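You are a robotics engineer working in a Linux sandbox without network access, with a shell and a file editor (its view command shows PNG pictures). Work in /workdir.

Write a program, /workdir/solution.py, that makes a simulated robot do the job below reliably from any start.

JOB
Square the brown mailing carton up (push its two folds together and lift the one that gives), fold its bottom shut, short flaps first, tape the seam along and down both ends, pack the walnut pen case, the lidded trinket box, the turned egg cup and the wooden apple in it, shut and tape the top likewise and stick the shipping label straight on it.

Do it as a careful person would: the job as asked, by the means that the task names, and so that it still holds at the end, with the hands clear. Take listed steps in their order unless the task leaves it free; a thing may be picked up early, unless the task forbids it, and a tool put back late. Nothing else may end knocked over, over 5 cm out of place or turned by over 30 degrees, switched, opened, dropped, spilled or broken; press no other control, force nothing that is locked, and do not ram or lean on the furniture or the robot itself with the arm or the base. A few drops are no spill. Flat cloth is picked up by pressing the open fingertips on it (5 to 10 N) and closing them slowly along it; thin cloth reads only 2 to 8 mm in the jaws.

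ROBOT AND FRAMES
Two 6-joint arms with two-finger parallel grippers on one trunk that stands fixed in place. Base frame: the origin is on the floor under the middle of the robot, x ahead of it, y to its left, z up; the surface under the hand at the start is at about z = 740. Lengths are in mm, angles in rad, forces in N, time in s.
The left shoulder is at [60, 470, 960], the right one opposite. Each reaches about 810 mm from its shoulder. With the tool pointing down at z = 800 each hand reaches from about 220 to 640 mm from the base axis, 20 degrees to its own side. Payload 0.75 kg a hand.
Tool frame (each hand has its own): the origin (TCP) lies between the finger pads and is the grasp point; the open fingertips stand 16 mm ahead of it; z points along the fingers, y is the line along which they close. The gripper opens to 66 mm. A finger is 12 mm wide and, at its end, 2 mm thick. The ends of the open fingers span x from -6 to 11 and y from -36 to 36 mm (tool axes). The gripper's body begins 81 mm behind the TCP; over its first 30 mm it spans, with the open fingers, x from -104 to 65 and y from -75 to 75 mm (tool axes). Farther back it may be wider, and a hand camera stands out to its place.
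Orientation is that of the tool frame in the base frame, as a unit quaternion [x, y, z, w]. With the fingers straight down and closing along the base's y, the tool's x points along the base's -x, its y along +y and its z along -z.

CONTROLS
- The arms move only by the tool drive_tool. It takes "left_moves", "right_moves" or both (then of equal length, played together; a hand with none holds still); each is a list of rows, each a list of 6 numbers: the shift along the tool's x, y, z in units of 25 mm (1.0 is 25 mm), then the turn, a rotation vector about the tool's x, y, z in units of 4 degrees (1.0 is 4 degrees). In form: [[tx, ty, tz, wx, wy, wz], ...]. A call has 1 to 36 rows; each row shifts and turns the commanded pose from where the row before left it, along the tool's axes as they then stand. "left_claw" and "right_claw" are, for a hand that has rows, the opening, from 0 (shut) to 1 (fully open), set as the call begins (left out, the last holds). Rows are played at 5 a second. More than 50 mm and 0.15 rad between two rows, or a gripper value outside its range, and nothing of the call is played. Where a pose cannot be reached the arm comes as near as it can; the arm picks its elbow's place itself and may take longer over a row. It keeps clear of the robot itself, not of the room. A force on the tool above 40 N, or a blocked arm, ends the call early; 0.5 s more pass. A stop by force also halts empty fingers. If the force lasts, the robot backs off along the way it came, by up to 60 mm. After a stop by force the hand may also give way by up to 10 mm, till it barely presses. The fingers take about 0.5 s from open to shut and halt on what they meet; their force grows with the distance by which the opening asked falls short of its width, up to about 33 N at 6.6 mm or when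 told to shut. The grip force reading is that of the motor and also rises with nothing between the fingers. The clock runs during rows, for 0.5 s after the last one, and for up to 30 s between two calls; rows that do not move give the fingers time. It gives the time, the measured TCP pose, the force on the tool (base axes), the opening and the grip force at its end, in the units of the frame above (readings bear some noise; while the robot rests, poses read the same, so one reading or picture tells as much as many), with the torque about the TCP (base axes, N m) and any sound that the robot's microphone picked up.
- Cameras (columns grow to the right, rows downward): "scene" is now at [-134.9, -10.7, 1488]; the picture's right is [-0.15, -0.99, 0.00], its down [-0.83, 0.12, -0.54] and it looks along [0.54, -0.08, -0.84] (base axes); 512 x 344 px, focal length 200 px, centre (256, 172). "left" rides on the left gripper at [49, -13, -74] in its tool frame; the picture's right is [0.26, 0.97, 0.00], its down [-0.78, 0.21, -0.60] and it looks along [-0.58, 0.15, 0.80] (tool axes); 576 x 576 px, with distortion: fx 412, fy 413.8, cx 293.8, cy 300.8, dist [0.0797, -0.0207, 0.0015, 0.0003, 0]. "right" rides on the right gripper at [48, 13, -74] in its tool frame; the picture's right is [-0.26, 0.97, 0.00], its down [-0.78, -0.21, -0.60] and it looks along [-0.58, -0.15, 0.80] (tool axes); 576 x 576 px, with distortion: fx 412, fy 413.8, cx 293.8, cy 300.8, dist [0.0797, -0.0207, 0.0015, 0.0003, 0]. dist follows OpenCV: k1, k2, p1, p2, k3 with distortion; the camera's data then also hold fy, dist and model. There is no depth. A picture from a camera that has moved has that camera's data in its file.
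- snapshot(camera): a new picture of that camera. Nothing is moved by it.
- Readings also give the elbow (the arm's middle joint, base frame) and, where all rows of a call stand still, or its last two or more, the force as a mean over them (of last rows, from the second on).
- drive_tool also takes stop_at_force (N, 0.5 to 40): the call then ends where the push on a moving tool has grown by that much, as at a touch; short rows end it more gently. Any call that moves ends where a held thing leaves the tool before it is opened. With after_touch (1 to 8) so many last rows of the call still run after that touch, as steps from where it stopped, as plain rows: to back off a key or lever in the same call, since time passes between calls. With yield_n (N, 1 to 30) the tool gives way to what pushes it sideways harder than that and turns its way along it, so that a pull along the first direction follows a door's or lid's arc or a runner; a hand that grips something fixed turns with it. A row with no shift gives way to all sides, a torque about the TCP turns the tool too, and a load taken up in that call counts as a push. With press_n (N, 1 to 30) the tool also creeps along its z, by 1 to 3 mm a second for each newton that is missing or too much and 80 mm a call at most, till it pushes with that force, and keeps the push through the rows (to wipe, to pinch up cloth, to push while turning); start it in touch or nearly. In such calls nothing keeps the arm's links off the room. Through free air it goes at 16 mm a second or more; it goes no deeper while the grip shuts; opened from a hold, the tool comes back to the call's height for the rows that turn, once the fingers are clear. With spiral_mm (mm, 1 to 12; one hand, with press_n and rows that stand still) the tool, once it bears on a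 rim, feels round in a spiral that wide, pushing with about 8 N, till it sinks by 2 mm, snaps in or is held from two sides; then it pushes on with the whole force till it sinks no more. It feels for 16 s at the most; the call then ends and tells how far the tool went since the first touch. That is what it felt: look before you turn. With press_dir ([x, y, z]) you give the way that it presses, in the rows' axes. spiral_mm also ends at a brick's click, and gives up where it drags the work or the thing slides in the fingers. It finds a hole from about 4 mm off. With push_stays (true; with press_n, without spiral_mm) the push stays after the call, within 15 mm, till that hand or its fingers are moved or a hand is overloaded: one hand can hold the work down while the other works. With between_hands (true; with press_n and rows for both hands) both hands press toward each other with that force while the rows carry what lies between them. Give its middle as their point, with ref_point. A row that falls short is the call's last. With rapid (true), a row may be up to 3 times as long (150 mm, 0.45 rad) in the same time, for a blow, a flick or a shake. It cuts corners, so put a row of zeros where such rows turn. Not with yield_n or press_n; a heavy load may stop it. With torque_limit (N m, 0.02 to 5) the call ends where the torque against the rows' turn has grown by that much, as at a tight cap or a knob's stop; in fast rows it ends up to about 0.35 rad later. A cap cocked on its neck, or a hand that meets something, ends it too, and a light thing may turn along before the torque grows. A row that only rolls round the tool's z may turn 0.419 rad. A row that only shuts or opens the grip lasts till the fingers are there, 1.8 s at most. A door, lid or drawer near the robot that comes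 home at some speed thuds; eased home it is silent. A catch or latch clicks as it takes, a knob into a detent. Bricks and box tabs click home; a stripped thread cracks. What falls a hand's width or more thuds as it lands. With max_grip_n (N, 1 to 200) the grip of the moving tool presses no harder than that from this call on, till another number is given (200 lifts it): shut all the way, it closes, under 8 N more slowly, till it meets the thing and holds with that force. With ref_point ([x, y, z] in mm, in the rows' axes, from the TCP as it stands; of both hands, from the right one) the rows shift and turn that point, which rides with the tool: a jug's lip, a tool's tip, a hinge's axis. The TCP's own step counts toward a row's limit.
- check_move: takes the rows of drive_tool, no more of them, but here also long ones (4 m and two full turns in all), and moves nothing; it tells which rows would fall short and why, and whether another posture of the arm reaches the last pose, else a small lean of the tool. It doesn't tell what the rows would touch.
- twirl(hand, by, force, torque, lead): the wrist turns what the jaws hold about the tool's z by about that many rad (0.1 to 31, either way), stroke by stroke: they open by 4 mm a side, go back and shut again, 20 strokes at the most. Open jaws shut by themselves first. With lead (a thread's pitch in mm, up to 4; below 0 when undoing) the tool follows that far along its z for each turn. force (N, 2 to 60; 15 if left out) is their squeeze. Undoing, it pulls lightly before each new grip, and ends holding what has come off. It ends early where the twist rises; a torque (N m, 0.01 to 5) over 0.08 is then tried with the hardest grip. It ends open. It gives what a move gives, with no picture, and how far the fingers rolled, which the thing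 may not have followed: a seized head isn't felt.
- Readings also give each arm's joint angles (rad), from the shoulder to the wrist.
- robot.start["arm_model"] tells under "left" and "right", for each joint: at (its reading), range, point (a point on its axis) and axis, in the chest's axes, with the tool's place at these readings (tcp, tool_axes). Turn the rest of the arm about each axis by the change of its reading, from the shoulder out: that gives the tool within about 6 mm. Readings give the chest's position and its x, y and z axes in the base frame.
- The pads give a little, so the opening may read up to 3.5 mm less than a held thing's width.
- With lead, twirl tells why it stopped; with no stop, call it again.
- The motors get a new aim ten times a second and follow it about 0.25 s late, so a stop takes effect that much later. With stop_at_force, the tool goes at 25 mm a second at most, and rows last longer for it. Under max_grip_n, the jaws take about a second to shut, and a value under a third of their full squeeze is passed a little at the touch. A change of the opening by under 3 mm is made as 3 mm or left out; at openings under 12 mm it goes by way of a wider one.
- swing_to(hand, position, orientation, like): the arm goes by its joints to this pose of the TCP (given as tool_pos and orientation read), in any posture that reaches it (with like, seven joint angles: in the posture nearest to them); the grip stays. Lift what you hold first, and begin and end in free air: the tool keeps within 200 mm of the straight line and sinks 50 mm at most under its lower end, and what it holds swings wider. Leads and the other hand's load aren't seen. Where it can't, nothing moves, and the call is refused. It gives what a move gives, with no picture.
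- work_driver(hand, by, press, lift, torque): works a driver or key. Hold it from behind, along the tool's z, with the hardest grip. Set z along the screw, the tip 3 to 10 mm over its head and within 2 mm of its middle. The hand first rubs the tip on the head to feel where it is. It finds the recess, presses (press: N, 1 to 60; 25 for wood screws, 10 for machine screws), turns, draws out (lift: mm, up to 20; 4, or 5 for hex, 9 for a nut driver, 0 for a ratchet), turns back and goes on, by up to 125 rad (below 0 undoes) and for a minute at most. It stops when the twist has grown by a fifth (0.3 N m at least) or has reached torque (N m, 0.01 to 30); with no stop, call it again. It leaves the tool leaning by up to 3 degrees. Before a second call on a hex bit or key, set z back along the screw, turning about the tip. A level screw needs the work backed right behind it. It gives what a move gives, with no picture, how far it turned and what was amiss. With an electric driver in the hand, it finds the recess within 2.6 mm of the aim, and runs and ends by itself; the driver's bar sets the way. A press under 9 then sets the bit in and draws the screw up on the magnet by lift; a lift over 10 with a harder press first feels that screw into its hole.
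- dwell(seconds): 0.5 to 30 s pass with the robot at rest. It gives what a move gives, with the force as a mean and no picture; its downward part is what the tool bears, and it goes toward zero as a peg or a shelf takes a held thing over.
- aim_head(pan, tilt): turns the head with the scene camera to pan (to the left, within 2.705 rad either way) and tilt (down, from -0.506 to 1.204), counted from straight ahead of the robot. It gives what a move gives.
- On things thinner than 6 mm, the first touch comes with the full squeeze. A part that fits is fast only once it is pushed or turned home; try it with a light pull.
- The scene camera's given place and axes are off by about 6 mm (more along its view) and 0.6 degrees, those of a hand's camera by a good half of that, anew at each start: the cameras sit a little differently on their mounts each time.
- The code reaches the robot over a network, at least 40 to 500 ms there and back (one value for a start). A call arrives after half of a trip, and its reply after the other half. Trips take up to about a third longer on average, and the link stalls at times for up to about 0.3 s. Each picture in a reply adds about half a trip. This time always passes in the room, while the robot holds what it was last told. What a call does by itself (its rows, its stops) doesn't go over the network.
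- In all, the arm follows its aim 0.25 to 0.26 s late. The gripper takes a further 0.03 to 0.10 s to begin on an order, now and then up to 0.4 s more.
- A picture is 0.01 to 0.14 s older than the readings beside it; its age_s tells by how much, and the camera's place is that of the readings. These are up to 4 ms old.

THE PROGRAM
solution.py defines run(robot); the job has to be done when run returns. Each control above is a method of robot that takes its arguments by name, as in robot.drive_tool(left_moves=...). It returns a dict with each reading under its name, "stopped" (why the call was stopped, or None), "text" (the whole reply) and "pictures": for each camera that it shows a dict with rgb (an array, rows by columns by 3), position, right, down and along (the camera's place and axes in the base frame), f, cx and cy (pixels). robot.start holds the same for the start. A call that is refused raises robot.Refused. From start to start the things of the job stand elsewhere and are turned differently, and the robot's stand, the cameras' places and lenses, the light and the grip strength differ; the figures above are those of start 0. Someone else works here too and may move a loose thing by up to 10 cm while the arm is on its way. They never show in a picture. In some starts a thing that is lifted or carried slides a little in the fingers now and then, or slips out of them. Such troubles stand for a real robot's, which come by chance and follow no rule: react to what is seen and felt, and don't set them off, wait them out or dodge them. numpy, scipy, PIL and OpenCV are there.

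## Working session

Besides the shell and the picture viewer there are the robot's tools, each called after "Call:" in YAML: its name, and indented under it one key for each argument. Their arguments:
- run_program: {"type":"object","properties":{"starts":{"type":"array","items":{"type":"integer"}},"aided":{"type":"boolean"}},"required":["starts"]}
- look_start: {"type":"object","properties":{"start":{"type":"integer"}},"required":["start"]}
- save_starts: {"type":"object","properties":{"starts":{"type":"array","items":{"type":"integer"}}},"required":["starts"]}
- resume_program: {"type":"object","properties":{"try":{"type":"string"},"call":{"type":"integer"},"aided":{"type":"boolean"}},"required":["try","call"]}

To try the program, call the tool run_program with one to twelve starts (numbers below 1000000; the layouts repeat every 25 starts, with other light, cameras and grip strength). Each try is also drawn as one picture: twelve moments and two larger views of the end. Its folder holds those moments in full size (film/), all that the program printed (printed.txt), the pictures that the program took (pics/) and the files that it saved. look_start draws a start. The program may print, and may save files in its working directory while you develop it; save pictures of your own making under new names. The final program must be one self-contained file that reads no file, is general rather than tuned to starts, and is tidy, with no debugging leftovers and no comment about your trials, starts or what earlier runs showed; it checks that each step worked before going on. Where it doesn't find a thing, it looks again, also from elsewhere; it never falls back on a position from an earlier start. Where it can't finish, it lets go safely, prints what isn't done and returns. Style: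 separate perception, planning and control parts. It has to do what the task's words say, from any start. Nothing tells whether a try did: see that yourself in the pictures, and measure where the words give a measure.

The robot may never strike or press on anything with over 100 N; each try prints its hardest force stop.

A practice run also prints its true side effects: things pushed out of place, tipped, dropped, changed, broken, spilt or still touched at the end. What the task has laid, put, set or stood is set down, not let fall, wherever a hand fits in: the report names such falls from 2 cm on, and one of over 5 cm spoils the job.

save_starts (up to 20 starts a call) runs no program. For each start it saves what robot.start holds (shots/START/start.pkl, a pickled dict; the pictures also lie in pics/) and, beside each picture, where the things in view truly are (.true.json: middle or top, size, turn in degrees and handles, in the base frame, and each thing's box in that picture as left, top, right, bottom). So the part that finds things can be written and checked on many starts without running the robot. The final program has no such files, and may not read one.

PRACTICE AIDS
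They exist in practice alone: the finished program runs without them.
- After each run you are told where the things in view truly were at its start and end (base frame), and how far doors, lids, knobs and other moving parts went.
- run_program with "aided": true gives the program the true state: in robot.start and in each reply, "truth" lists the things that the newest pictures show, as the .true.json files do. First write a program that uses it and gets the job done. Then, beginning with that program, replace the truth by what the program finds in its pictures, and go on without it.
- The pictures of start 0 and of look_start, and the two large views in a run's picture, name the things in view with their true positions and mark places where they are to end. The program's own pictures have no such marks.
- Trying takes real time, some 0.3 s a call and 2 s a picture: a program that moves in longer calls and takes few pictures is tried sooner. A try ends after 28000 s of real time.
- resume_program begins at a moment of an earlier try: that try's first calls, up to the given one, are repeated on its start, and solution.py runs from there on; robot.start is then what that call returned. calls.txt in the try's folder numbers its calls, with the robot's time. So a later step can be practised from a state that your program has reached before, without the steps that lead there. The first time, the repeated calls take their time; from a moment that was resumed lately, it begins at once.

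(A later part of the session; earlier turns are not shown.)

Call:
run_program:
  starts: [300,301,302,303,304,305,306,307,308,309]
  aided: false

```text
start 300: the program ran to its end; ended at 2346 s after 1236 calls; force stops 0; side effects: none; picture: runs/103_start300/film.png
truly, at the start (base frame, mm): walnut pen case middle [636.0, -228.0, 753.0], turned 27.0 degrees; brown mailing carton inside top [409.0, -170.0, 813.0], turned -115.0 degrees; lidded trinket box middle [300.0, 0.0, 761.0], turned -50.0 degrees; turned egg cup middle [515.0, -1.0, 761.0], turned 166.0 degrees; wooden apple middle [427.0, 49.0, 760.0], turned -76.0 degrees; shipping label middle [596.0, 50.0, 815.0], turned -96.0 degrees; brown mailing carton back bottom flap middle [312.0, -280.0, 751.0], turned to 0.0 degrees (shut 90.0, open 0.0); brown mailing carton back wall middle [390.0, -316.0, 751.0], turned to 178.0 degrees (shut 90.0, open 0.0); brown mailing carton left bottom flap middle [389.0, -123.0, 748.0], turned to 0.0 degrees (shut 90.0, open 0.0); brown mailing carton front bottom flap middle [371.0, -153.0, 742.0], turned to 0.0 degrees (shut 90.0, open 0.0); brown mailing carton left wall middle [464.0, -157.0, 748.0], turned to 2.0 degrees (shut 90.0, open 0.0); brown mailing carton back top flap middle [468.0, -353.0, 751.0], turned to 0.0 degrees (shut 90.0, open 0.0); label feeder middle [629.0, 46.0, 777.0], turned -96.0 degrees; brown mailing carton front top flap middle [527.0, -226.0, 742.0], turned to 0.0 degrees (shut 90.0, open 0.0); brown mailing carton left top flap middle [539.0, -192.0, 748.0], turned to 0.0 degrees (shut 90.0, open 0.0); three-armed yoke middle [615.0, 349.0, 751.0], turned 180.0 degrees
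truly, at the end (base frame, mm): brown mailing carton middle [340.0, -134.0, 792.0], turned 136.0 degrees; shipping label middle [414.0, -56.0, 845.0], turned -134.0 degrees
truly, parts that move: brown mailing carton back bottom flap turns from 90 (shut) to 0 (open) degrees: 0 at the start, -1.7 to 90.3 on the way, 90 at the end; brown mailing carton back wall turns from 90 (shut) to 0 (open) degrees: 178 at the start, 45 to 178 on the way, 90.2 at the end; brown mailing carton left bottom flap turns from 90 (shut) to 0 (open) degrees: 0 at the start, 0 to 95.2 on the way, 89.7 at the end; brown mailing carton front bottom flap turns from 90 (shut) to 0 (open) degrees: 0 at the start, -1.5 to 90.3 on the way, 90 at the end; brown mailing carton left wall turns from 90 (shut) to 0 (open) degrees: 2 at the start, 2 to 135 on the way, 89.8 at the end; brown mailing carton back top flap turns from 90 (shut) to 0 (open) degrees: 0 at the start, -120.9 to 90.3 on the way, 90.1 at the end; brown mailing carton front top flap turns from 90 (shut) to 0 (open) degrees: 0 at the start, -117.9 to 90.3 on the way, 90 at the end; brown mailing carton left top flap turns from 90 (shut) to 0 (open) degrees: 0 at the start, 0 to 94.4 on the way, 89.8 at the end
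Trouble with the step 'make room': the pen case has been moved.
Trouble with the step 'tape the top': the tape isn't on all of the seam.
The carton is packed, taped and labelled.

start 301: the program ran to its end; ended at 1862 s after 1052 calls; force stops 0; side effects: none; picture: runs/103_start301/film.png
truly, at the start (base frame, mm): brown mailing carton middle [393.0, -180.0, 742.0], turned -66.0 degrees; walnut pen case middle [486.0, 64.0, 753.0], turned -18.0 degrees; brown mailing carton inside top [352.0, -198.0, 813.0], turned -66.0 degrees; lidded trinket box middle [303.0, 81.0, 761.0], turned -113.0 degrees; turned egg cup middle [611.0, -52.0, 761.0], turned 85.0 degrees; wooden apple middle [428.0, 153.0, 760.0], turned -6.0 degrees; shipping label middle [649.0, 85.0, 815.0], turned -80.0 degrees; brown mailing carton left wall middle [379.0, -148.0, 748.0], turned to 2.0 degrees (shut 90.0, open 0.0); brown mailing carton left bottom flap middle [304.0, -182.0, 748.0], turned to 0.0 degrees (shut 90.0, open 0.0); brown mailing carton front bottom flap middle [314.0, -215.0, 742.0], turned to 0.0 degrees (shut 90.0, open 0.0); brown mailing carton back wall middle [450.0, -308.0, 751.0], turned to 178.0 degrees (shut 90.0, open 0.0); brown mailing carton left top flap middle [454.0, -115.0, 748.0], turned to 0.0 degrees (shut 90.0, open 0.0); brown mailing carton front top flap middle [472.0, -145.0, 742.0], turned to 0.0 degrees (shut 90.0, open 0.0); brown mailing carton back bottom flap middle [371.0, -343.0, 751.0], turned to 0.0 degrees (shut 90.0, open 0.0); brown mailing carton back top flap middle [529.0, -273.0, 751.0], turned to 0.0 degrees (shut 90.0, open 0.0); red tape gun middle [477.0, -533.0, 769.0], turned -2.0 degrees
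truly, at the end (base frame, mm): brown mailing carton middle [433.0, -34.0, 792.0], turned -47.0 degrees; shipping label middle [402.0, -60.0, 845.0], turned -137.0 degrees
truly, parts that move: brown mailing carton left wall turns from 90 (shut) to 0 (open) degrees: 2 at the start, 2 to 135 on the way, 90.3 at the end; brown mailing carton left bottom flap turns from 90 (shut) to 0 (open) degrees: 0 at the start, 0 to 93.8 on the way, 89.7 at the end; brown mailing carton front bottom flap turns from 90 (shut) to 0 (open) degrees: 0 at the start, -0.8 to 90.3 on the way, 90 at the end; brown mailing carton back wall turns from 90 (shut) to 0 (open) degrees: 178 at the start, 45 to 178 on the way, 89.7 at the end; brown mailing carton left top flap turns from 90 (shut) to 0 (open) degrees: 0 at the start, 0 to 95 on the way, 89.9 at the end; brown mailing carton front top flap turns from 90 (shut) to 0 (open) degrees: 0 at the start, -117.1 to 90.3 on the way, 90.2 at the end; brown mailing carton back bottom flap turns from 90 (shut) to 0 (open) degrees: 0 at the start, 0 to 90.3 on the way, 90.1 at the end; brown mailing carton back top flap turns from 90 (shut) to 0 (open) degrees: 0 at the start, -122.4 to 90.3 on the way, 90.2 at the end
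The carton is packed, taped and labelled.

start 302: the program ran to its end; ended at 1915 s after 1219 calls; force stops 0; side effects: none; picture: runs/103_start302/film.png
truly, at the start (base frame, mm): brown mailing carton middle [427.0, -62.0, 742.0], turned -106.0 degrees; walnut pen case middle [642.0, -150.0, 753.0], turned -83.0 degrees; brown mailing carton inside top [384.0, -50.0, 813.0], turned -106.0 degrees; lidded trinket box middle [454.0, 193.0, 761.0], turned 31.0 degrees; turned egg cup middle [445.0, 114.0, 761.0], turned 172.0 degrees; wooden apple middle [282.0, 46.0, 760.0], turned -121.0 degrees; shipping label middle [599.0, 88.0, 815.0], turned -76.0 degrees; brown mailing carton back wall middle [388.0, -197.0, 751.0], turned to 178.0 degrees (shut 90.0, open 0.0); brown mailing carton back bottom flap middle [305.0, -172.0, 751.0], turned to 0.0 degrees (shut 90.0, open 0.0); brown mailing carton back top flap middle [471.0, -221.0, 751.0], turned to 0.0 degrees (shut 90.0, open 0.0); brown mailing carton left bottom flap middle [358.0, -6.0, 748.0], turned to 0.0 degrees (shut 90.0, open 0.0); brown mailing carton front bottom flap middle [344.0, -38.0, 742.0], turned to 0.0 degrees (shut 90.0, open 0.0); brown mailing carton left wall middle [437.0, -29.0, 748.0], turned to 2.0 degrees (shut 90.0, open 0.0); brown mailing carton front top flap middle [510.0, -87.0, 742.0], turned to 0.0 degrees (shut 90.0, open 0.0); brown mailing carton left top flap middle [516.0, -52.0, 748.0], turned to 0.0 degrees (shut 90.0, open 0.0); label feeder middle [631.0, 96.0, 777.0], turned -76.0 degrees
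truly, at the end (base frame, mm): brown mailing carton middle [432.0, -38.0, 792.0], turned -50.0 degrees; shipping label middle [401.0, -63.0, 845.0], turned -140.0 degrees; red tape gun middle [443.0, -528.0, 769.0], turned 0.0 degrees
truly, parts that move: brown mailing carton back wall turns from 90 (shut) to 0 (open) degrees: 178 at the start, 45 to 178 on the way, 89.9 at the end; brown mailing carton back bottom flap turns from 90 (shut) to 0 (open) degrees: 0 at the start, -1.6 to 90.3 on the way, 90.1 at the end; brown mailing carton back top flap turns from 90 (shut) to 0 (open) degrees: 0 at the start, -123.1 to 90.3 on the way, 90.2 at the end; brown mailing carton left bottom flap turns from 90 (shut) to 0 (open) degrees: 0 at the start, 0 to 94.3 on the way, 89.7 at the end; brown mailing carton front bottom flap turns from 90 (shut) to 0 (open) degrees: 0 at the start, -1.9 to 90.4 on the way, 90 at the end; brown mailing carton left wall turns from 90 (shut) to 0 (open) degrees: 2 at the start, 2 to 135 on the way, 90.1 at the end; brown mailing carton front top flap turns from 90 (shut) to 0 (open) degrees: 0 at the start, -116.5 to 90.3 on the way, 90.2 at the end; brown mailing carton left top flap turns from 90 (shut) to 0 (open) degrees: 0 at the start, 0 to 95.4 on the way, 89.9 at the end
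Trouble with the step 'make room': the egg cup has been moved.
Trouble with the step 'tape the bottom': the roller doesn't run along the seam.
The carton is packed, taped and labelled.

start 303: the program ran to its end; ended at 2521 s after 1422 calls; force stops 0; side effects: none; picture: runs/103_start303/film.png
truly, at the start (base frame, mm): brown mailing carton middle [357.0, -112.0, 742.0], turned -61.0 degrees; walnut pen case middle [577.0, -130.0, 753.0], turned -55.0 degrees; brown mailing carton inside top [317.0, -133.0, 813.0], turned -61.0 degrees; lidded trinket box middle [305.0, 161.0, 761.0], turned 131.0 degrees; turned egg cup middle [545.0, -9.0, 761.0], turned -87.0 degrees; wooden apple middle [452.0, 149.0, 760.0], turned 133.0 degrees; shipping label middle [580.0, 135.0, 815.0], turned -84.0 degrees; brown mailing carton back wall middle [424.0, -234.0, 751.0], turned to 178.0 degrees (shut 90.0, open 0.0); brown mailing carton back bottom flap middle [348.0, -276.0, 751.0], turned to 0.0 degrees (shut 90.0, open 0.0); brown mailing carton back top flap middle [499.0, -193.0, 751.0], turned to 0.0 degrees (shut 90.0, open 0.0); brown mailing carton front bottom flap middle [281.0, -153.0, 742.0], turned to 0.0 degrees (shut 90.0, open 0.0); brown mailing carton left wall middle [340.0, -81.0, 748.0], turned to 2.0 degrees (shut 90.0, open 0.0); brown mailing carton left bottom flap middle [267.0, -120.0, 748.0], turned to 0.0 degrees (shut 90.0, open 0.0); brown mailing carton left top flap middle [412.0, -41.0, 748.0], turned to 0.0 degrees (shut 90.0, open 0.0); brown mailing carton front top flap middle [432.0, -70.0, 742.0], turned to 0.0 degrees (shut 90.0, open 0.0); red tape gun middle [465.0, -439.0, 769.0], turned 29.0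 degrees
truly, at the end (base frame, mm): brown mailing carton middle [327.0, -127.0, 792.0], turned 130.0 degrees; shipping label middle [408.0, -61.0, 845.0], turned -139.0 degrees
truly, parts that move: brown mailing carton back wall turns from 90 (shut) to 0 (open) degrees: 178 at the start, 45 to 178 on the way, 89.9 at the end; brown mailing carton back bottom flap turns from 90 (shut) to 0 (open) degrees: 0 at the start, 0 to 90.3 on the way, 90.1 at the end; brown mailing carton back top flap turns from 90 (shut) to 0 (open) degrees: 0 at the start, -119.5 to 90.3 on the way, 90.1 at the end; brown mailing carton front bottom flap turns from 90 (shut) to 0 (open) degrees: 0 at the start, -0.3 to 90.3 on the way, 90 at the end; brown mailing carton left wall turns from 90 (shut) to 0 (open) degrees: 2 at the start, 2 to 135 on the way, 90.1 at the end; brown mailing carton left bottom flap turns from 90 (shut) to 0 (open) degrees: 0 at the start, -0.1 to 93.3 on the way, 89.7 at the end; brown mailing carton left top flap turns from 90 (shut) to 0 (open) degrees: 0 at the start, 0 to 95.9 on the way, 89.8 at the end; brown mailing carton front top flap turns from 90 (shut) to 0 (open) degrees: 0 at the start, -118.3 to 90.3 on the way, 90.1 at the end
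Trouble with the step 'make room': a hand is held up.
Trouble with the step 'make room': the egg cup has been moved.
Trouble with the step 'tape the top': the tape isn't on all of the seam.
The carton is packed, taped and labelled.

start 304: the program ran to its end; ended at 1764 s after 1144 calls; force stops 0; side effects: none; picture: runs/103_start304/film.png
truly, at the start (base frame, mm): brown mailing carton middle [405.0, -150.0, 742.0], turned -90.0 degrees; walnut pen case middle [667.0, -227.0, 753.0], turned -71.0 degrees; brown mailing carton inside top [360.0, -150.0, 813.0], turned -90.0 degrees; lidded trinket box middle [514.0, 12.0, 761.0], turned -66.0 degrees; turned egg cup middle [420.0, 12.0, 761.0], turned 89.0 degrees; wooden apple middle [360.0, 170.0, 760.0], turned -154.0 degrees; shipping label middle [598.0, 80.0, 815.0], turned -90.0 degrees; brown mailing carton left bottom flap middle [323.0, -115.0, 748.0], turned to 0.0 degrees (shut 90.0, open 0.0); brown mailing carton front bottom flap middle [319.0, -150.0, 742.0], turned to 0.0 degrees (shut 90.0, open 0.0); brown mailing carton left wall middle [405.0, -115.0, 748.0], turned to 2.0 degrees (shut 90.0, open 0.0); brown mailing carton back bottom flap middle [319.0, -290.0, 751.0], turned to 0.0 degrees (shut 90.0, open 0.0); brown mailing carton back wall middle [405.0, -290.0, 751.0], turned to 178.0 degrees (shut 90.0, open 0.0); brown mailing carton left top flap middle [487.0, -115.0, 748.0], turned to 0.0 degrees (shut 90.0, open 0.0); brown mailing carton front top flap middle [491.0, -150.0, 742.0], turned to 0.0 degrees (shut 90.0, open 0.0); brown mailing carton back top flap middle [491.0, -290.0, 751.0], turned to 0.0 degrees (shut 90.0, open 0.0); vane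 hub middle [650.0, 565.0, 753.0], turned -90.0 degrees
truly, at the end (base frame, mm): brown mailing carton middle [423.0, -33.0, 792.0], turned -49.0 degrees; shipping label middle [396.0, -59.0, 845.0], turned -139.0 degrees; red tape gun middle [433.0, -531.0, 769.0], turned 10.0 degrees
truly, parts that move: brown mailing carton left bottom flap turns from 90 (shut) to 0 (open) degrees: 0 at the start, -0.2 to 94.6 on the way, 89.7 at the end; brown mailing carton front bottom flap turns from 90 (shut) to 0 (open) degrees: 0 at the start, -1.7 to 90.3 on the way, 90 at the end; brown mailing carton left wall turns from 90 (shut) to 0 (open) degrees: 2 at the start, 2 to 135 on the way, 89.8 at the end; brown mailing carton back bottom flap turns from 90 (shut) to 0 (open) degrees: 0 at the start, -1.2 to 90.3 on the way, 90.1 at the end; brown mailing carton back wall turns from 90 (shut) to 0 (open) degrees: 178 at the start, 45 to 178 on the way, 90.2 at the end; brown mailing carton left top flap turns from 90 (shut) to 0 (open) degrees: 0 at the start, 0 to 94.4 on the way, 89.9 at the end; brown mailing carton front top flap turns from 90 (shut) to 0 (open) degrees: 0 at the start, -115.3 to 90.3 on the way, 90.3 at the end; brown mailing carton back top flap turns from 90 (shut) to 0 (open) degrees: 0 at the start, -123.9 to 90.4 on the way, 90.2 at the end
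Trouble with the step 'square the carton up': neither fold gives.
The carton is packed, taped and labelled.

start 305: the program ran to its end; ended at 1779 s after 1051 calls; force stops 0; side effects: none; picture: runs/103_start305/film.png
truly, at the start (base frame, mm): brown mailing carton middle [401.0, -196.0, 742.0], turned -92.0 degrees; walnut pen case middle [604.0, -166.0, 753.0], turned 149.0 degrees; brown mailing carton inside top [356.0, -195.0, 813.0], turned -92.0 degrees; lidded trinket box middle [313.0, 18.0, 761.0], turned -132.0 degrees; turned egg cup middle [569.0, 111.0, 761.0], turned -31.0 degrees; wooden apple middle [409.0, 2.0, 760.0], turned -87.0 degrees; shipping label middle [560.0, 2.0, 815.0], turned -90.0 degrees; brown mailing carton back wall middle [396.0, -336.0, 751.0], turned to 178.0 degrees (shut 90.0, open 0.0); brown mailing carton back bottom flap middle [310.0, -333.0, 751.0], turned to 0.0 degrees (shut 90.0, open 0.0); brown mailing carton back top flap middle [483.0, -338.0, 751.0], turned to 0.0 degrees (shut 90.0, open 0.0); brown mailing carton front bottom flap middle [314.0, -193.0, 742.0], turned to 0.0 degrees (shut 90.0, open 0.0); brown mailing carton left wall middle [402.0, -161.0, 748.0], turned to 2.0 degrees (shut 90.0, open 0.0); brown mailing carton front top flap middle [487.0, -198.0, 742.0], turned to 0.0 degrees (shut 90.0, open 0.0); brown mailing carton left bottom flap middle [319.0, -158.0, 748.0], turned to 0.0 degrees (shut 90.0, open 0.0); brown mailing carton left top flap middle [484.0, -163.0, 748.0], turned to 0.0 degrees (shut 90.0, open 0.0); red tape gun middle [382.0, -587.0, 769.0], turned 12.0 degrees
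truly, at the end (base frame, mm): brown mailing carton middle [438.0, -34.0, 792.0], turned -49.0 degrees; shipping label middle [407.0, -58.0, 845.0], turned -139.0 degrees; red tape gun middle [387.0, -585.0, 769.0], turned 13.0 degrees
truly, parts that move: brown mailing carton back wall turns from 90 (shut) to 0 (open) degrees: 178 at the start, 45 to 178 on the way, 90.2 at the end; brown mailing carton back bottom flap turns from 90 (shut) to 0 (open) degrees: 0 at the start, 0 to 90.3 on the way, 90.1 at the end; brown mailing carton back top flap turns from 90 (shut) to 0 (open) degrees: 0 at the start, -124.9 to 90.4 on the way, 90.2 at the end; brown mailing carton front bottom flap turns from 90 (shut) to 0 (open) degrees: 0 at the start, -3.2 to 90.3 on the way, 90 at the end; brown mailing carton left wall turns from 90 (shut) to 0 (open) degrees: 2 at the start, 2 to 135 on the way, 89.8 at the end; brown mailing carton front top flap turns from 90 (shut) to 0 (open) degrees: 0 at the start, -106.3 to 90.3 on the way, 90.3 at the end; brown mailing carton left bottom flap turns from 90 (shut) to 0 (open) degrees: 0 at the start, 0 to 94.7 on the way, 89.7 at the end; brown mailing carton left top flap turns from 90 (shut) to 0 (open) degrees: 0 at the start, 0 to 96.1 on the way, 89.9 at the end
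Trouble with the step 'make room': a hand is held up.
The carton is packed, taped and labelled.

start 306: the program ran to its end; ended at 1779 s after 1121 calls; force stops 0; side effects: none; picture: runs/103_start306/film.png
truly, at the start (base frame, mm): brown mailing carton middle [405.0, -150.0, 742.0], turned -90.0 degrees; walnut pen case middle [634.0, -157.0, 753.0], turned -132.0 degrees; brown mailing carton inside top [360.0, -150.0, 813.0], turned -90.0 degrees; lidded trinket box middle [290.0, 33.0, 761.0], turned 28.0 degrees; turned egg cup middle [325.0, 128.0, 761.0], turned 39.0 degrees; wooden apple middle [458.0, 154.0, 760.0], turned 101.0 degrees; shipping label middle [598.0, 80.0, 815.0], turned -90.0 degrees; brown mailing carton back wall middle [405.0, -290.0, 751.0], turned to 178.0 degrees (shut 90.0, open 0.0); brown mailing carton left wall middle [405.0, -115.0, 748.0], turned to 2.0 degrees (shut 90.0, open 0.0); brown mailing carton front bottom flap middle [319.0, -150.0, 742.0], turned to 0.0 degrees (shut 90.0, open 0.0); brown mailing carton back bottom flap middle [319.0, -290.0, 751.0], turned to 0.0 degrees (shut 90.0, open 0.0); brown mailing carton left bottom flap middle [323.0, -115.0, 748.0], turned to 0.0 degrees (shut 90.0, open 0.0); brown mailing carton front top flap middle [491.0, -150.0, 742.0], turned to 0.0 degrees (shut 90.0, open 0.0); brown mailing carton back top flap middle [491.0, -290.0, 751.0], turned to 0.0 degrees (shut 90.0, open 0.0); brown mailing carton left top flap middle [487.0, -115.0, 748.0], turned to 0.0 degrees (shut 90.0, open 0.0); red tape gun middle [434.0, -526.0, 769.0], turned 10.0 degrees
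truly, at the end (base frame, mm): brown mailing carton middle [430.0, -31.0, 792.0], turned -48.0 degrees; shipping label middle [406.0, -53.0, 845.0], turned -138.0 degrees; red tape gun middle [441.0, -532.0, 769.0], turned 8.0 degrees
truly, parts that move: brown mailing carton back wall turns from 90 (shut) to 0 (open) degrees: 178 at the start, 45 to 178 on the way, 90.3 at the end; brown mailing carton left wall turns from 90 (shut) to 0 (open) degrees: 2 at the start, 2 to 135 on the way, 89.7 at the end; brown mailing carton front bottom flap turns from 90 (shut) to 0 (open) degrees: 0 at the start, -1.5 to 90.3 on the way, 90 at the end; brown mailing carton back bottom flap turns from 90 (shut) to 0 (open) degrees: 0 at the start, -2 to 90.3 on the way, 90 at the end; brown mailing carton left bottom flap turns from 90 (shut) to 0 (open) degrees: 0 at the start, -0.1 to 94.5 on the way, 89.7 at the end; brown mailing carton front top flap turns from 90 (shut) to 0 (open) degrees: 0 at the start, -116.3 to 90.3 on the way, 90.2 at the end; brown mailing carton back top flap turns from 90 (shut) to 0 (open) degrees: 0 at the start, -122 to 90.3 on the way, 90.2 at the end; brown mailing carton left top flap turns from 90 (shut) to 0 (open) degrees: 0 at the start, 0 to 95.1 on the way, 89.9 at the end
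Trouble with the step 'make room': a move was stopped (stopped in row 3 (right hand): the held thing left the tool; the commanded pose is now the measured one).
Trouble with the step 'make room': the trinket box has been moved.
The carton is packed, taped and labelled.

start 307: the program ran to its end; ended at 2080 s after 1182 calls; force stops 0; side effects: none; picture: runs/103_start307/film.png
truly, at the start (base frame, mm): brown mailing carton middle [392.0, -262.0, 742.0], turned -94.0 degrees; walnut pen case middle [596.0, -255.0, 753.0], turned -87.0 degrees; brown mailing carton inside top [348.0, -258.0, 813.0], turned -94.0 degrees; lidded trinket box middle [382.0, 24.0, 761.0], turned 18.0 degrees; turned egg cup middle [281.0, -94.0, 761.0], turned 19.0 degrees; wooden apple middle [401.0, -84.0, 760.0], turned -66.0 degrees; shipping label middle [554.0, -49.0, 815.0], turned -83.0 degrees; brown mailing carton back bottom flap middle [297.0, -395.0, 751.0], turned to 0.0 degrees (shut 90.0, open 0.0); brown mailing carton front bottom flap middle [306.0, -256.0, 742.0], turned to 0.0 degrees (shut 90.0, open 0.0); brown mailing carton left bottom flap middle [313.0, -221.0, 748.0], turned to 0.0 degrees (shut 90.0, open 0.0); vane hub middle [600.0, 465.0, 753.0], turned -90.0 degrees; brown mailing carton back wall middle [383.0, -401.0, 751.0], turned to 178.0 degrees (shut 90.0, open 0.0); brown mailing carton left wall middle [395.0, -227.0, 748.0], turned to 2.0 degrees (shut 90.0, open 0.0); brown mailing carton back top flap middle [469.0, -407.0, 751.0], turned to 0.0 degrees (shut 90.0, open 0.0); brown mailing carton front top flap middle [479.0, -267.0, 742.0], turned to 0.0 degrees (shut 90.0, open 0.0); brown mailing carton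 left top flap middle [477.0, -232.0, 748.0], turned to 0.0 degrees (shut 90.0, open 0.0)
truly, at the end (base frame, mm): brown mailing carton middle [437.0, -27.0, 792.0], turned -48.0 degrees; shipping label middle [412.0, -54.0, 845.0], turned -138.0 degrees
truly, parts that move: brown mailing carton back bottom flap turns from 90 (shut) to 0 (open) degrees: 0 at the start, -1.3 to 90.3 on the way, 90 at the end; brown mailing carton front bottom flap turns from 90 (shut) to 0 (open) degrees: 0 at the start, -2.6 to 90.3 on the way, 90 at the end; brown mailing carton left bottom flap turns from 90 (shut) to 0 (open) degrees: 0 at the start, -0.1 to 92 on the way, 89.7 at the end; brown mailing carton back wall turns from 90 (shut) to 0 (open) degrees: 178 at the start, 45 to 178 on the way, 89.7 at the end; brown mailing carton left wall turns from 90 (shut) to 0 (open) degrees: 2 at the start, 2 to 135 on the way, 90.3 at the end; brown mailing carton back top flap turns from 90 (shut) to 0 (open) degrees: 0 at the start, -122.9 to 90.3 on the way, 90.1 at the end; brown mailing carton front top flap turns from 90 (shut) to 0 (open) degrees: 0 at the start, -105.1 to 90.3 on the way, 90.2 at the end; brown mailing carton left top flap turns from 90 (shut) to 0 (open) degrees: 0 at the start, 0 to 94.1 on the way, 89.8 at the end
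Trouble with the step 'pack the pen case': the pen case has been moved.
Trouble with the step 'tape the top': a move was stopped (stopped in row 1 (right hand): the held thing left the tool; the commanded pose is now the measured one).
The carton is packed, taped and labelled.

start 308: the program ran to its end; ended at 1910 s after 1030 calls; force stops 0; side effects: none; picture: runs/103_start308/film.png
truly, at the start (base frame, mm): brown mailing carton middle [381.0, -166.0, 742.0], turned -73.0 degrees; walnut pen case middle [608.0, -129.0, 753.0], turned -177.0 degrees; brown mailing carton inside top [338.0, -179.0, 813.0], turned -73.0 degrees; lidded trinket box middle [348.0, 94.0, 761.0], turned 77.0 degrees; turned egg cup middle [297.0, 12.0, 761.0], turned -122.0 degrees; wooden apple middle [465.0, 20.0, 760.0], turned 117.0 degrees; shipping label middle [610.0, 31.0, 815.0], turned -84.0 degrees; brown mailing carton back wall middle [421.0, -300.0, 751.0], turned to 178.0 degrees (shut 90.0, open 0.0); brown mailing carton back bottom flap middle [338.0, -325.0, 751.0], turned to 0.0 degrees (shut 90.0, open 0.0); brown mailing carton back top flap middle [504.0, -275.0, 751.0], turned to 0.0 degrees (shut 90.0, open 0.0); red tape gun middle [424.0, -500.0, 769.0], turned 13.0 degrees; brown mailing carton front bottom flap middle [298.0, -191.0, 742.0], turned to 0.0 degrees (shut 90.0, open 0.0); brown mailing carton front top flap middle [464.0, -141.0, 742.0], turned to 0.0 degrees (shut 90.0, open 0.0); brown mailing carton left wall middle [371.0, -132.0, 748.0], turned to 2.0 degrees (shut 90.0, open 0.0); brown mailing carton left bottom flap middle [292.0, -156.0, 748.0], turned to 0.0 degrees (shut 90.0, open 0.0); brown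 mailing carton left top flap middle [450.0, -109.0, 748.0], turned to 0.0 degrees (shut 90.0, open 0.0)
truly, at the end (base frame, mm): brown mailing carton middle [432.0, -35.0, 792.0], turned -47.0 degrees; shipping label middle [403.0, -58.0, 845.0], turned -137.0 degrees; red tape gun middle [422.0, -506.0, 769.0], turned 14.0 degrees
truly, parts that move: brown mailing carton back wall turns from 90 (shut) to 0 (open) degrees: 178 at the start, 45 to 178 on the way, 89.7 at the end; brown mailing carton back bottom flap turns from 90 (shut) to 0 (open) degrees: 0 at the start, 0 to 90.3 on the way, 90 at the end; brown mailing carton back top flap turns from 90 (shut) to 0 (open) degrees: 0 at the start, -122.3 to 90.3 on the way, 90.2 at the end; brown mailing carton front bottom flap turns from 90 (shut) to 0 (open) degrees: 0 at the start, 0 to 90.3 on the way, 90 at the end; brown mailing carton front top flap turns from 90 (shut) to 0 (open) degrees: 0 at the start, -115.3 to 90.3 on the way, 90.2 at the end; brown mailing carton left wall turns from 90 (shut) to 0 (open) degrees: 2 at the start, 2 to 135 on the way, 90.3 at the end; brown mailing carton left bottom flap turns from 90 (shut) to 0 (open) degrees: 0 at the start, 0 to 94.6 on the way, 89.7 at the end; brown mailing carton left top flap turns from 90 (shut) to 0 (open) degrees: 0 at the start, 0 to 94.6 on the way, 89.9 at the end
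Trouble with the step 'pack the pen case': a move was stopped (stopped in row 3 (right hand): the held thing left the tool; the commanded pose is now the measured one).
The carton is packed, taped and labelled.

start 309: the program ran to its end; ended at 1656 s after 968 calls; force stops 0; side effects: none; picture: runs/103_start309/film.png
truly, at the start (base frame, mm): brown mailing carton middle [353.0, -177.0, 742.0], turned -95.0 degrees; walnut pen case middle [643.0, -124.0, 753.0], turned -120.0 degrees; brown mailing carton inside top [308.0, -173.0, 813.0], turned -95.0 degrees; lidded trinket box middle [434.0, 142.0, 761.0], turned -147.0 degrees; turned egg cup middle [303.0, 91.0, 761.0], turned 168.0 degrees; wooden apple middle [388.0, 54.0, 760.0], turned 106.0 degrees; shipping label middle [638.0, 89.0, 815.0], turned -68.0 degrees; brown mailing carton back wall middle [340.0, -317.0, 751.0], turned to 178.0 degrees (shut 90.0, open 0.0); brown mailing carton left wall middle [356.0, -142.0, 748.0], turned to 2.0 degrees (shut 90.0, open 0.0); brown mailing carton back bottom flap middle [254.0, -309.0, 751.0], turned to 0.0 degrees (shut 90.0, open 0.0); brown mailing carton back top flap middle [426.0, -325.0, 751.0], turned to 0.0 degrees (shut 90.0, open 0.0); brown mailing carton front bottom flap middle [267.0, -169.0, 742.0], turned to 0.0 degrees (shut 90.0, open 0.0); brown mailing carton left bottom flap middle [274.0, -135.0, 748.0], turned to 0.0 degrees (shut 90.0, open 0.0); brown mailing carton front top flap middle [439.0, -185.0, 742.0], turned to 0.0 degrees (shut 90.0, open 0.0); brown mailing carton left top flap middle [438.0, -150.0, 748.0], turned to 0.0 degrees (shut 90.0, open 0.0); label feeder middle [669.0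, 102.0, 777.0], turned -68.0 degrees
truly, at the end (base frame, mm): brown mailing carton middle [445.0, -31.0, 792.0], turned -48.0 degrees; shipping label middle [415.0, -60.0, 845.0], turned -138.0 degrees
truly, parts that move: brown mailing carton back wall turns from 90 (shut) to 0 (open) degrees: 178 at the start, 45 to 178 on the way, 90 at the end; brown mailing carton left wall turns from 90 (shut) to 0 (open) degrees: 2 at the start, 2 to 135 on the way, 90 at the end; brown mailing carton back bottom flap turns from 90 (shut) to 0 (open) degrees: 0 at the start, -2.2 to 90.3 on the way, 89.9 at the end; brown mailing carton back top flap turns from 90 (shut) to 0 (open) degrees: 0 at the start, -121.6 to 90.3 on the way, 90.2 at the end; brown mailing carton front bottom flap turns from 90 (shut) to 0 (open) degrees: 0 at the start, -2.5 to 90.3 on the way, 90 at the end; brown mailing carton left bottom flap turns from 90 (shut) to 0 (open) degrees: 0 at the start, 0 to 92.5 on the way, 89.7 at the end; brown mailing carton front top flap turns from 90 (shut) to 0 (open) degrees: 0 at the start, -116 to 90.3 on the way, 90.2 at the end; brown mailing carton left top flap turns from 90 (shut) to 0 (open) degrees: 0 at the start, 0 to 92.4 on the way, 89.9 at the end
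The carton is packed, taped and labelled.
```

```bash
cd /workdir; ls runs/103_start300 runs/103_start300/film; ls runs/103_start300/pics | tail -8; ls runs/103_start300/pics | wc -l; tail -3 runs/103_start300/calls.txt | cut -c1-200
```

```text
runs/103_start300:
calls.txt
film
film.png
pics
printed.txt
solution.py

runs/103_start300/film:
00_0s.png
01_410s.png
02_639s.png
03_1070s.png
04_1329s.png
05_1523s.png
06_1628s.png
07_1837s.png
08_2013s.png
09_2190s.png
10_2219s.png
11_2346s.png
916_scene.json
916_scene.png
917_left.json
917_left.png
991_scene.json
991_scene.png
992_left.json
992_left.png
448
1234 2340.2 s drive_tool
1235 2340.6 s snapshot
1236 2345.3 s drive_tool
```

View /workdir/runs/103_start300/film.png

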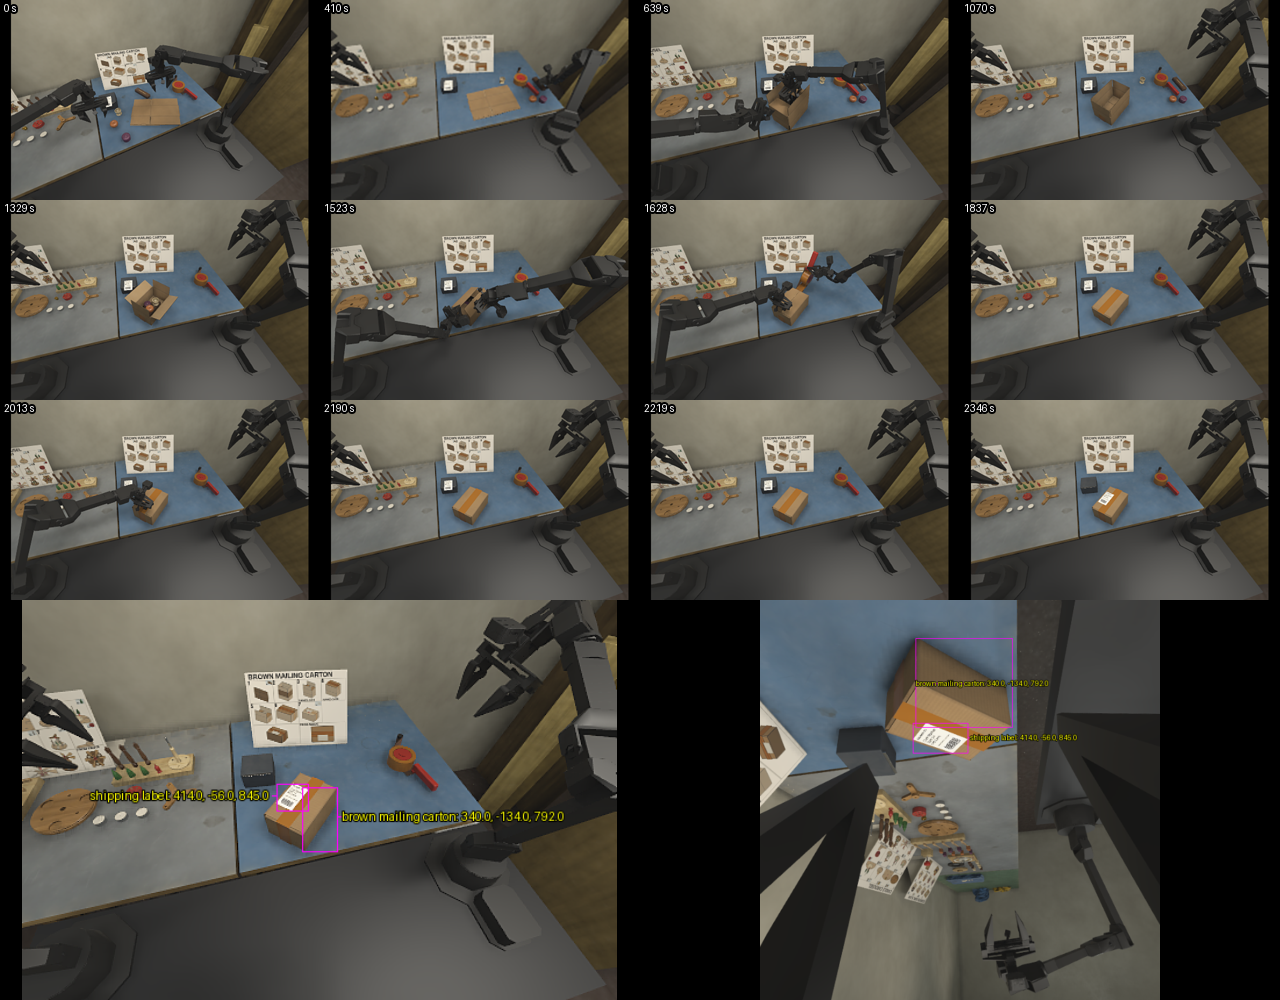

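```bash
cd /workdir && cat src/66_taping.py src/70_job.py; cat runs/103_start300/pics/992_left.json | head -c 900; ls tools
```

```text
# ======================================================================================
# The job: tape and label
# ======================================================================================


class TapeRun:
    """One strip of tape, laid by the right hand with the gun while the left presses on the flaps.
    A stage of it is the roller's x and z in the carton's frame, and the rise of the gun's handle.
    The gun is heard to rip for every few centimetres that stick, and to snap where the tape parts."""

    OUT, TOP = END + ROLLER_RADIUS, LID + ROLLER_RADIUS

    def __init__(self, cell):
        self.cell, self.body, self.hand = cell, cell.body, cell.right
        cell.begin(cell.planner().taping(cell.carton))
        self.carton = cell.track()
        cell.has_slid(self.hand, 3)
        grip = self.hand.held[1].inverse()
        if (np.linalg.norm(grip(FINGERTIP * Z) - GUN_GRIP(FINGERTIP * Z)) > 10 or grip.apart(GUN_GRIP)[1] > 20 * DEG
                or self.hand.gap > GUN.width + 5.5):
            raise Failed("the tape gun has slid in the fingers")
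        self.way = cell.planner().taping(self.carton, grip)
        self.far_rise, self.near_rise, self.grip = self.way.detail
        self.ahead, self.across = -self.carton.pose.R[:, 0], self.carton.pose.R[:, 1]
        self.hand.point = self.hand.held[1](ROLLER)
        self.offset = np.zeros(3)    # what the roller's place reads more than it is felt to be
        self.snug = self.hand.gap

    @property
    def twist(self):
        """How far the gun has turned about the tool's z, its handle prying the fingers open."""
        hand, tool = self.hand, self.hand.pose
        torque = np.cross(tool.R @ hand.held[1](GUN_CENTRE), -hand.load * Z) - np.cross(tool.R @ hand.point, hand.push)
        return np.sign(torque @ tool.R[:, 2]) * 5 * DEG * np.clip(hand.gap - self.snug, 0, 4)

    @property
    def give(self):
        """How far the roller has yielded by that."""
        return self.hand.pose.R @ np.cross(self.twist * Z, self.hand.point) @ self.carton.pose.R

    @property
    def roller(self):
        return self.carton.pose.inverse()(self.hand.pose(self.hand.point)) + self.give - self.offset

    def feel(self, at, axis=0, most=16):
        """Notes that the face on which the roller is pressed puts it at that place on the axis."""
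        offset = self.offset[axis] + self.roller[axis] - at
        if abs(offset) > most + 6 and self.cell.has_slid(self.hand, 22):
            raise Failed("the tape gun has slid in the fingers")
        self.offset[axis] = np.clip(offset, -most, most)

    def roll(self, stages, press=None):
        """Goes through stages, pressing the roller on with press. Returns what was heard."""
        mark = len(self.body.sounds)
        way = np.zeros(3) if press is None else unit(press) @ self.carton.pose.R
        for x, z, rise in stages:
            self.snug = min(self.snug, self.hand.gap)
            x, _, z = np.array([x, 0, z]) + self.offset - self.give * (1 - np.abs(way))
            pose = roller_pose(self.carton, x, z, rise - max(self.twist / DEG, 0)) @ self.grip
            self.hand.lean_in(12, 12, press)
            self.body.move({self.hand: pose}, 60, rows=2)
        return self.body.sounds[mark:]

    def ease(self, stage):
        """Goes to a stage with no push but what it takes to stay over the seam."""
        push = self.hand.push @ self.across * self.across
        pose = roller_pose(self.carton, stage[0] + self.offset[0], *stage[1:]) @ self.grip
        self.body.move({self.hand: pose}, 50, rows=2, pushes={self.hand: push})

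    def up_far_wall(self):
        out, rise, left = self.OUT, self.far_rise, self.cell.left
        self.body.press({left: left.push * [1, 1, 0] - 16 * Z}, 2)
        for force in (6, 8, 10):
            self.roll([(out + 10, 8, rise - 15), (out + 6, 6, rise), (out + 4, 4, rise)])
            self.roll([(out, 4, rise)], 0.6 * force * self.ahead)
            self.feel(out)
            self.roll([(out, 4, rise)], force * self.ahead)
            self.feel(out)
            if "rip" in self.roll([(out, z, rise) for z in (8, 19, 30)], force * self.ahead):
                return
            self.ease((out + 12, 25, rise))
        raise Failed("the tape doesn't catch")

    def over_far_edge(self):
        """Lifts the roller over the ends of the long flaps, on which it would hook."""
        out, top, rise = self.OUT, self.TOP, min(self.far_rise - 5, 142)
        self.roll([(out, 38, rise), (out, 45, rise)], 5.5 * self.ahead)
        self.roll([(out, 46, 128)], 1.5 * self.ahead)
        self.feel(out)
        for x in (92, 82):
            self.ease((out + 3, top + 14, 112))
            self.roll([(out - 8, top + 14, 104), (x, top + 13, 96), (x, top + 9, 92)])
            self.roll([(x, top, 90)], -4 * Z)
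            self.roll([(x - 4, top, 90)], -8 * Z)
            if self.roller[0] < 100 and self.roller[2] > top - 12:
                return
        raise Failed("the roller doesn't get over the edge")

    def along_seam(self):
        body, left, force = self.body, self.cell.left, 9.5
        body.move({left: left.aim.shifted(30 * Z)}, 40, pushes={left: 0 * Z})
        aside = self.cell.planner().holding_aside(self.carton)
        self.cell.begin(aside)
        body.move({left: aside[1]}, 40)
        body.press({left: -18 * Z}, 4)
        for x, rise in ((85, 78), (82, 68), (68, 68)):
            self.feel(self.TOP, 2, 11)
            self.roll([(x, self.TOP, rise)], -force * Z)
        for x, rise in zip(range(38, -91, -32), (68, 68, 68, 64, 58)):
            self.offset[0] /= 2    # it was felt with the gun turned far from this
            self.feel(self.TOP, 2, 11)
            force += 1.5 * ("rip" not in self.roll([(x, self.TOP, rise)], -force * Z))
            if force > 13 or self.roller[0] > x + 20:
                raise Failed("the roller doesn't run along the seam")

    def at_near_wall(self, z, off=0):
        return -self.OUT - off, z, near_wall_rise(self.near_rise, z)

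    def over_near_edge(self):
        """Rolls on till the roller is felt to drop, and brings it to the wall below the edge."""
        level = max(self.roller[2], self.TOP - 3)
        for x in range(-100, -150, -7):
            self.roll([(x, self.TOP - 1, 44)], -5.5 * Z)
            if x < -105 and self.roller[2] < level - 7:
                break
        self.offset = X * min(x + self.offset[0] + self.OUT - 6, 0)
        self.ease(self.at_near_wall(45, 4))
        self.roll([self.at_near_wall(43, 3)])
        self.roll([self.at_near_wall(41)], -2.5 * self.ahead)

    def down_near_wall(self):
        """Rolls down, never back, as the pull of the tape keeps the gun from twisting."""
        z, force, heard = 41, 4.8, ""
        while z > 3:
            self.feel(-self.OUT)
            z = max(min(z - 6.5, self.roller[2] - 3), 3)
            heard += self.roll([self.at_near_wall(z)], -force * self.ahead)
            force = min(force + 1.4 * ("rip" not in heard and z < 30), 8)

    def cut(self):
        """Tilts the blade into the tape, and draws the gun away."""
        for (z, force), angle in itertools.product(((4, 3.5), (16, 5), (28, 6)), (41, 49, 56, 62, 68)):
            if self.roll([(-self.OUT, z, angle)], -force * self.ahead).endswith("snap"):
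                break
        self.body.move({self.hand: self.way[-1]}, 30, pushes={self.hand: 0 * Z})
        if not self.body.sounds.endswith("snap"):
            raise Failed("the blade doesn't cut the tape")

    def lay(self):
        """Lays the strip. False if it has parted on the way."""
        body, left = self.body, self.cell.left
        self.up_far_wall()
        body.sounds = ""
        self.over_far_edge()
        self.along_seam()
        self.over_near_edge()
        whole = "snap" not in body.sounds
        self.down_near_wall()
        self.cut()
        self.hand.point = np.zeros(3)
        body.move({self.hand: self.way[-1].shifted(60 * Z)}, 50)
        body.press({left: 0 * Z}, 2)
        body.move({left: left.retreat(90)})
        return whole


def check_tape(cell):
    """Looks at the seam from both ends. Glare may hide the tape on top from one of them. The roller
    can be pressed harder on the far end, so a near end that is still bare is to become the far one."""
    cell.park()
    carton, seam, ends = cell.track(), [], []
    for end, hand in ((-1, cell.left), (1, cell.right)):
        outward, across = end * carton.pose.R[:, 0], carton.pose.R[:, 1]
        directions = [outward + up * Z + side * across for up in (1.0, 1.5) for side in (0, -0.4, 0.4)]
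        view = cell.look_at([hand], carton.pose([end * (END - 15), 0, LID]), 280, directions) or cell.eyes.view()
        cell.park(hand)
        seam.append(taped_share(view, carton, [[x, 0, LID] for x in range(-95, 100, 10)]))
        ends.append(taped_share(view, carton, [[end * END, 0, z] for z in range(16, 44, 5)]))
    if ends[0] < 0.7 <= ends[1]:
        cell.carton = carton.reversed()
    if min(max(seam), *ends) < 0.7:
        raise Failed("the tape isn't on all of the seam")


def take_label(cell):
    """Peels the label off its feeder, and holds it over the carton."""
    body = cell.body
    cell.park()
    cell.track()
    cell.seek(["label"])
    hand, (way,) = cell.approach("label", lambda: [cell.planner(["label"]).peeling(cell.things["label"], cell.carton)])
    body.settle(hand)
    body.arrive(hand, way[1], 40)
    body.claw(0, hand)
    if hand.gap > 3:
        raise Failed("the fingers have caught the feeder")
    body.move({hand: way[2]}, 20)
    body.move({hand: way[3]}, 40)
    hand.held, pose = ("peeled label", way.detail.inverse()), cell.things["label"]
    cell.begin(cell.planner().stickings(hand.arm, way.detail, cell.carton)[0][1])
    left_behind = find_on_table(cell.eyes.view(), THINGS["label"].looks, 2 * np.pi, pose)
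    if left_behind and left_behind.apart(pose)[0] < 12:
        hand.held = None
        raise Failed("the fingers missed the label")


def stick_label(cell):
    """Lays the label along the seam, and lets go of it once the other hand presses on its far end."""
    body, hand = cell.body, cell.left if cell.left.held else cell.right
    if not hand.held:
        return
    plans = cell.planner().stickings(hand.arm, hand.held[1].inverse(), cell.track())
    if not plans:
        raise Failed("there is no room or reach to lay the label")
    _, lay, press = plans[0]
    cell.begin(lay)
    body.settle(hand)
    body.move({hand: lay[1:-1]}, 20)
    body.settle(hand)
    presser = cell.begin(press)
    dab(body, presser, press[1])
    body.claw(lay.gap, hand)
    cell.label, hand.held = lay.detail, None
    body.move({hand: hand.aim.shifted(lay.detail.R @ [-25, 0, 2])}, 15)
    body.move({hand: hand.retreat(70)})
    body.move({presser: press[0]}, 30, pushes={presser: 0 * Z})


def dab(body, hand, pose):
    """Presses the fingertips down at pose."""
    body.move({hand: pose.shifted(24 * Z)}, 60)
    body.move({hand: pose.shifted(2 * Z)}, 30)
    body.bear_down(hand, 6)


def smooth_label(cell):
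    """Looks where the label lies, presses all of it down, and checks that it is straight."""
    body = cell.body
    for look in (True, False):
        cell.park()
        view = cell.look_at(cell.free_hands(), cell.label.p, 260, [Z, Z - 0.4 * X, Z - X]) or cell.eyes.view()
        seen = find_on_table(view, {"white": [LABEL.corners + (cell.label.p[2] - TABLE) * Z]}, np.pi,
                             on_table(*cell.label.p[:2], cell.label.yaw))
        if not seen:
            raise Failed("the label isn't on the carton")
        cell.label = Pose([*seen.p[:2], cell.label.p[2]], seen.R)
        if look:
            way = cell.planner().smoothing(cell.label)
            hand = cell.alone(way)
            for pose in way[1:]:
                dab(body, hand, pose)
                body.move({hand: pose.shifted(24 * Z)}, 30, pushes={hand: 0 * Z})
            body.move({hand: hand.retreat(80)})
    cell.park()
    if abs(wrap(cell.label.yaw - cell.carton.pose.yaw, np.pi)) > 8 * DEG:
        raise Failed("the label is askew")


# ======================================================================================
# The job: its steps
# ======================================================================================


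class Job:
    def __init__(self, robot):
        self.cell, self.whole_strips = Cell(robot), {"bottom": 0, "top": 0}

    def steps(self):
        cell = self.cell
        return [("look round", self.look_round),
                ("make room", self.make_room),
                ("square the carton up", self.square_up),
                ("stand it bottom up", lambda: stand_up(cell)),
                ("fold the bottom shut", lambda: fold_flaps(cell)),
                ("tape the bottom", lambda: self.tape("bottom")),
                ("tip the carton over", lambda: tip_over(cell)),
                ("stand it upright", lambda: stand_up(cell)),
                ("spread the flaps", lambda: spread_flaps(cell)),
                *[(f"pack the {name}", lambda name=name: pack(cell, name)) for name in ITEMS],
                ("raise the flaps", lambda: raise_flaps(cell)),
                ("fold the top shut", lambda: fold_flaps(cell)),
                ("tape the top", lambda: self.tape("top")),
                ("take the label", lambda: take_label(cell)),
                ("stick it on", lambda: stick_label(cell)),
                ("press it down", lambda: smooth_label(cell))]

    def look_round(self):
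        cell = self.cell
        cell.calibrate()
        cell.seek(LAID_OUT)
        cell.rear = max(600.0, *(part.corners[:, 0].max() for part in blocks_of(cell.things))) + 35
        cell.fixtures = STAND + [backdrop(cell.rear)]
        cell.gun_home = cell.gun_place = cell.things["tape gun"]

    def make_room(self):
        """Puts aside what stands in the way, slides the carton to where both hands reach it, and
        gathers the items at the right hand, so that the carton won't stand between them and it."""
        cell, unfetched, stuck = self.cell, list(ITEMS), ["label"]
        for _ in range(10):
            track_lean(cell)
            cell.seek(LAID_OUT)
            places, room, loose = plan_workplace(cell.left.arm, cell.right.arm, cell.fixtures, cell.table, cell.things,
                                                 cell.carton.place, stuck, cell.stiff)
            loose += [name for name in ITEMS if name not in loose + stuck
                      and (intrudes(gun_room(cell), name, cell.things[name]) or cell.carton.covers(cell.things[name].p))]
            left_over = clear(cell, room, loose)
            stuck += left_over
            for place in () if left_over else places:
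                slide(cell, place)
            if not places and not loose:
                far = [name for name in unfetched if not cell.planner(ITEMS).packs_from(name, cell.things[name])
                       or (cell.things[name].p[1] > BESIDE and any(spot.p[1] < BESIDE - 10 for _, spot in good_spots(cell, name, room)[:1]))]
                if not far:
                    return
                unfetched.remove(far[0])
                fetch(cell, far[0], lambda: good_spots(cell, far[0], room), ALL_GRIPS)
        raise Failed("the table doesn't come clear")

    def square_up(self):
        """Opens the flat carton out and folds it so far over that it springs back to square."""
        cell = self.cell
        lean, fold_to = track_lean(cell), 144
        for _ in range(3):
            if lean < 85:
                if lean < 8 and cell.stiff or lean < 50 and not possible(cell.planner().squaring, cell.carton.place, lean):
                    self.make_room()
                open_out(cell)
                overfold(cell, fold_to)
                lean = track_lean(cell)
                fold_to = min(fold_to + (91 - lean) * (lean > 60), 158)
        if abs(lean - 90) > 10:
            raise Failed("the carton doesn't come square")

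    def tape(self, side):
        cell = self.cell
        if not cell.right.push.any():
            cell.seek(["tape gun"])
        hold_shut(cell)
        take_gun(cell)
        self.whole_strips[side] += TapeRun(cell).lay()
        cell.park(cell.left)
        lay_gun(cell, cell.gun_home if side == "top" else cell.gun_place)
        check_tape(cell)
        if not self.whole_strips[side]:
            raise Failed("the tape has torn")

    def recover(self):
        """Lets go of everything and takes the hands out of the way. False if they don't come free."""
        cell = self.cell
        for hand in (cell.right, cell.left):
            for act in (lambda: release(cell, hand), lambda: cell.park(hand), lambda: cell.body.swing(hand, hand.q)):
                for _ in range(2):
                    if self.attempt("let go", act):
                        break
        for act in (topple_gun, tow_gun):
            if "tape gun" in cell.things and len(cell.parked()) == 2:
                if not self.attempt("lay the tape gun ready", lambda: act(cell)):
                    self.attempt("let go", lambda: release(cell, cell.right))
        return all(hand.held is None or hand.held[0] == "peeled label" for hand in (cell.left, cell.right))

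    def give_up(self):
        """Lets go of the label too."""
        for hand in (self.cell.left, self.cell.right):
            if hand.held and hand.held[0] == "peeled label":
                hand.held = None
                self.recover()

    def attempt(self, what, act):
        try:
            act()
            return True
        except Exception as trouble:    # whatever it is, the hands have to be brought to safety
            print(f"Trouble with the step '{what}': {trouble}.")
            return False

    def do(self, what, step):
        """Tries a step up to eight times. False if it can't be done."""
        for _ in range(8):
            if self.attempt(what, step):
                return True
            if not self.recover():
                break
        return False


def run(robot):
    job = Job(robot)
    steps = job.steps()
    for index, (what, step) in enumerate(steps):
        if not job.do(what, step):
            job.give_up()
            print("Not done: " + ", ".join(what for what, _ in steps[index:]) + ".")
            return
    print("The carton is packed, taped and labelled.")
{"position": [331.8, 406.1, 1219.1], "right": [0.9971, 0.0638, -0.0412], "down": [0.0596, -0.3222, 0.9448], "along": [0.047, -0.9445, -0.3251], "f": 412.0, "cx": 293.8, "cy": 300.8, "fy": 413.8, "dist": [0.0797, -0.0207, 0.0015, 0.0003, 0], "model": "radial", "age_s": 0.033}big.py
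build.sh
ed.py
go.sh
guns.py
last.sh
lay.py
lg.sh
mock.py
mock_more.py
mock_more2.py
mockall.sh
mockbg.sh
mockres.sh
mont.py
mv.sh
off.py
pure.py
roll.py
rp.py
sent.py
slots.py
snaps.py
stress.sh
tc.py
tp.py
tv.py
views.py
vm.py
why.py
```

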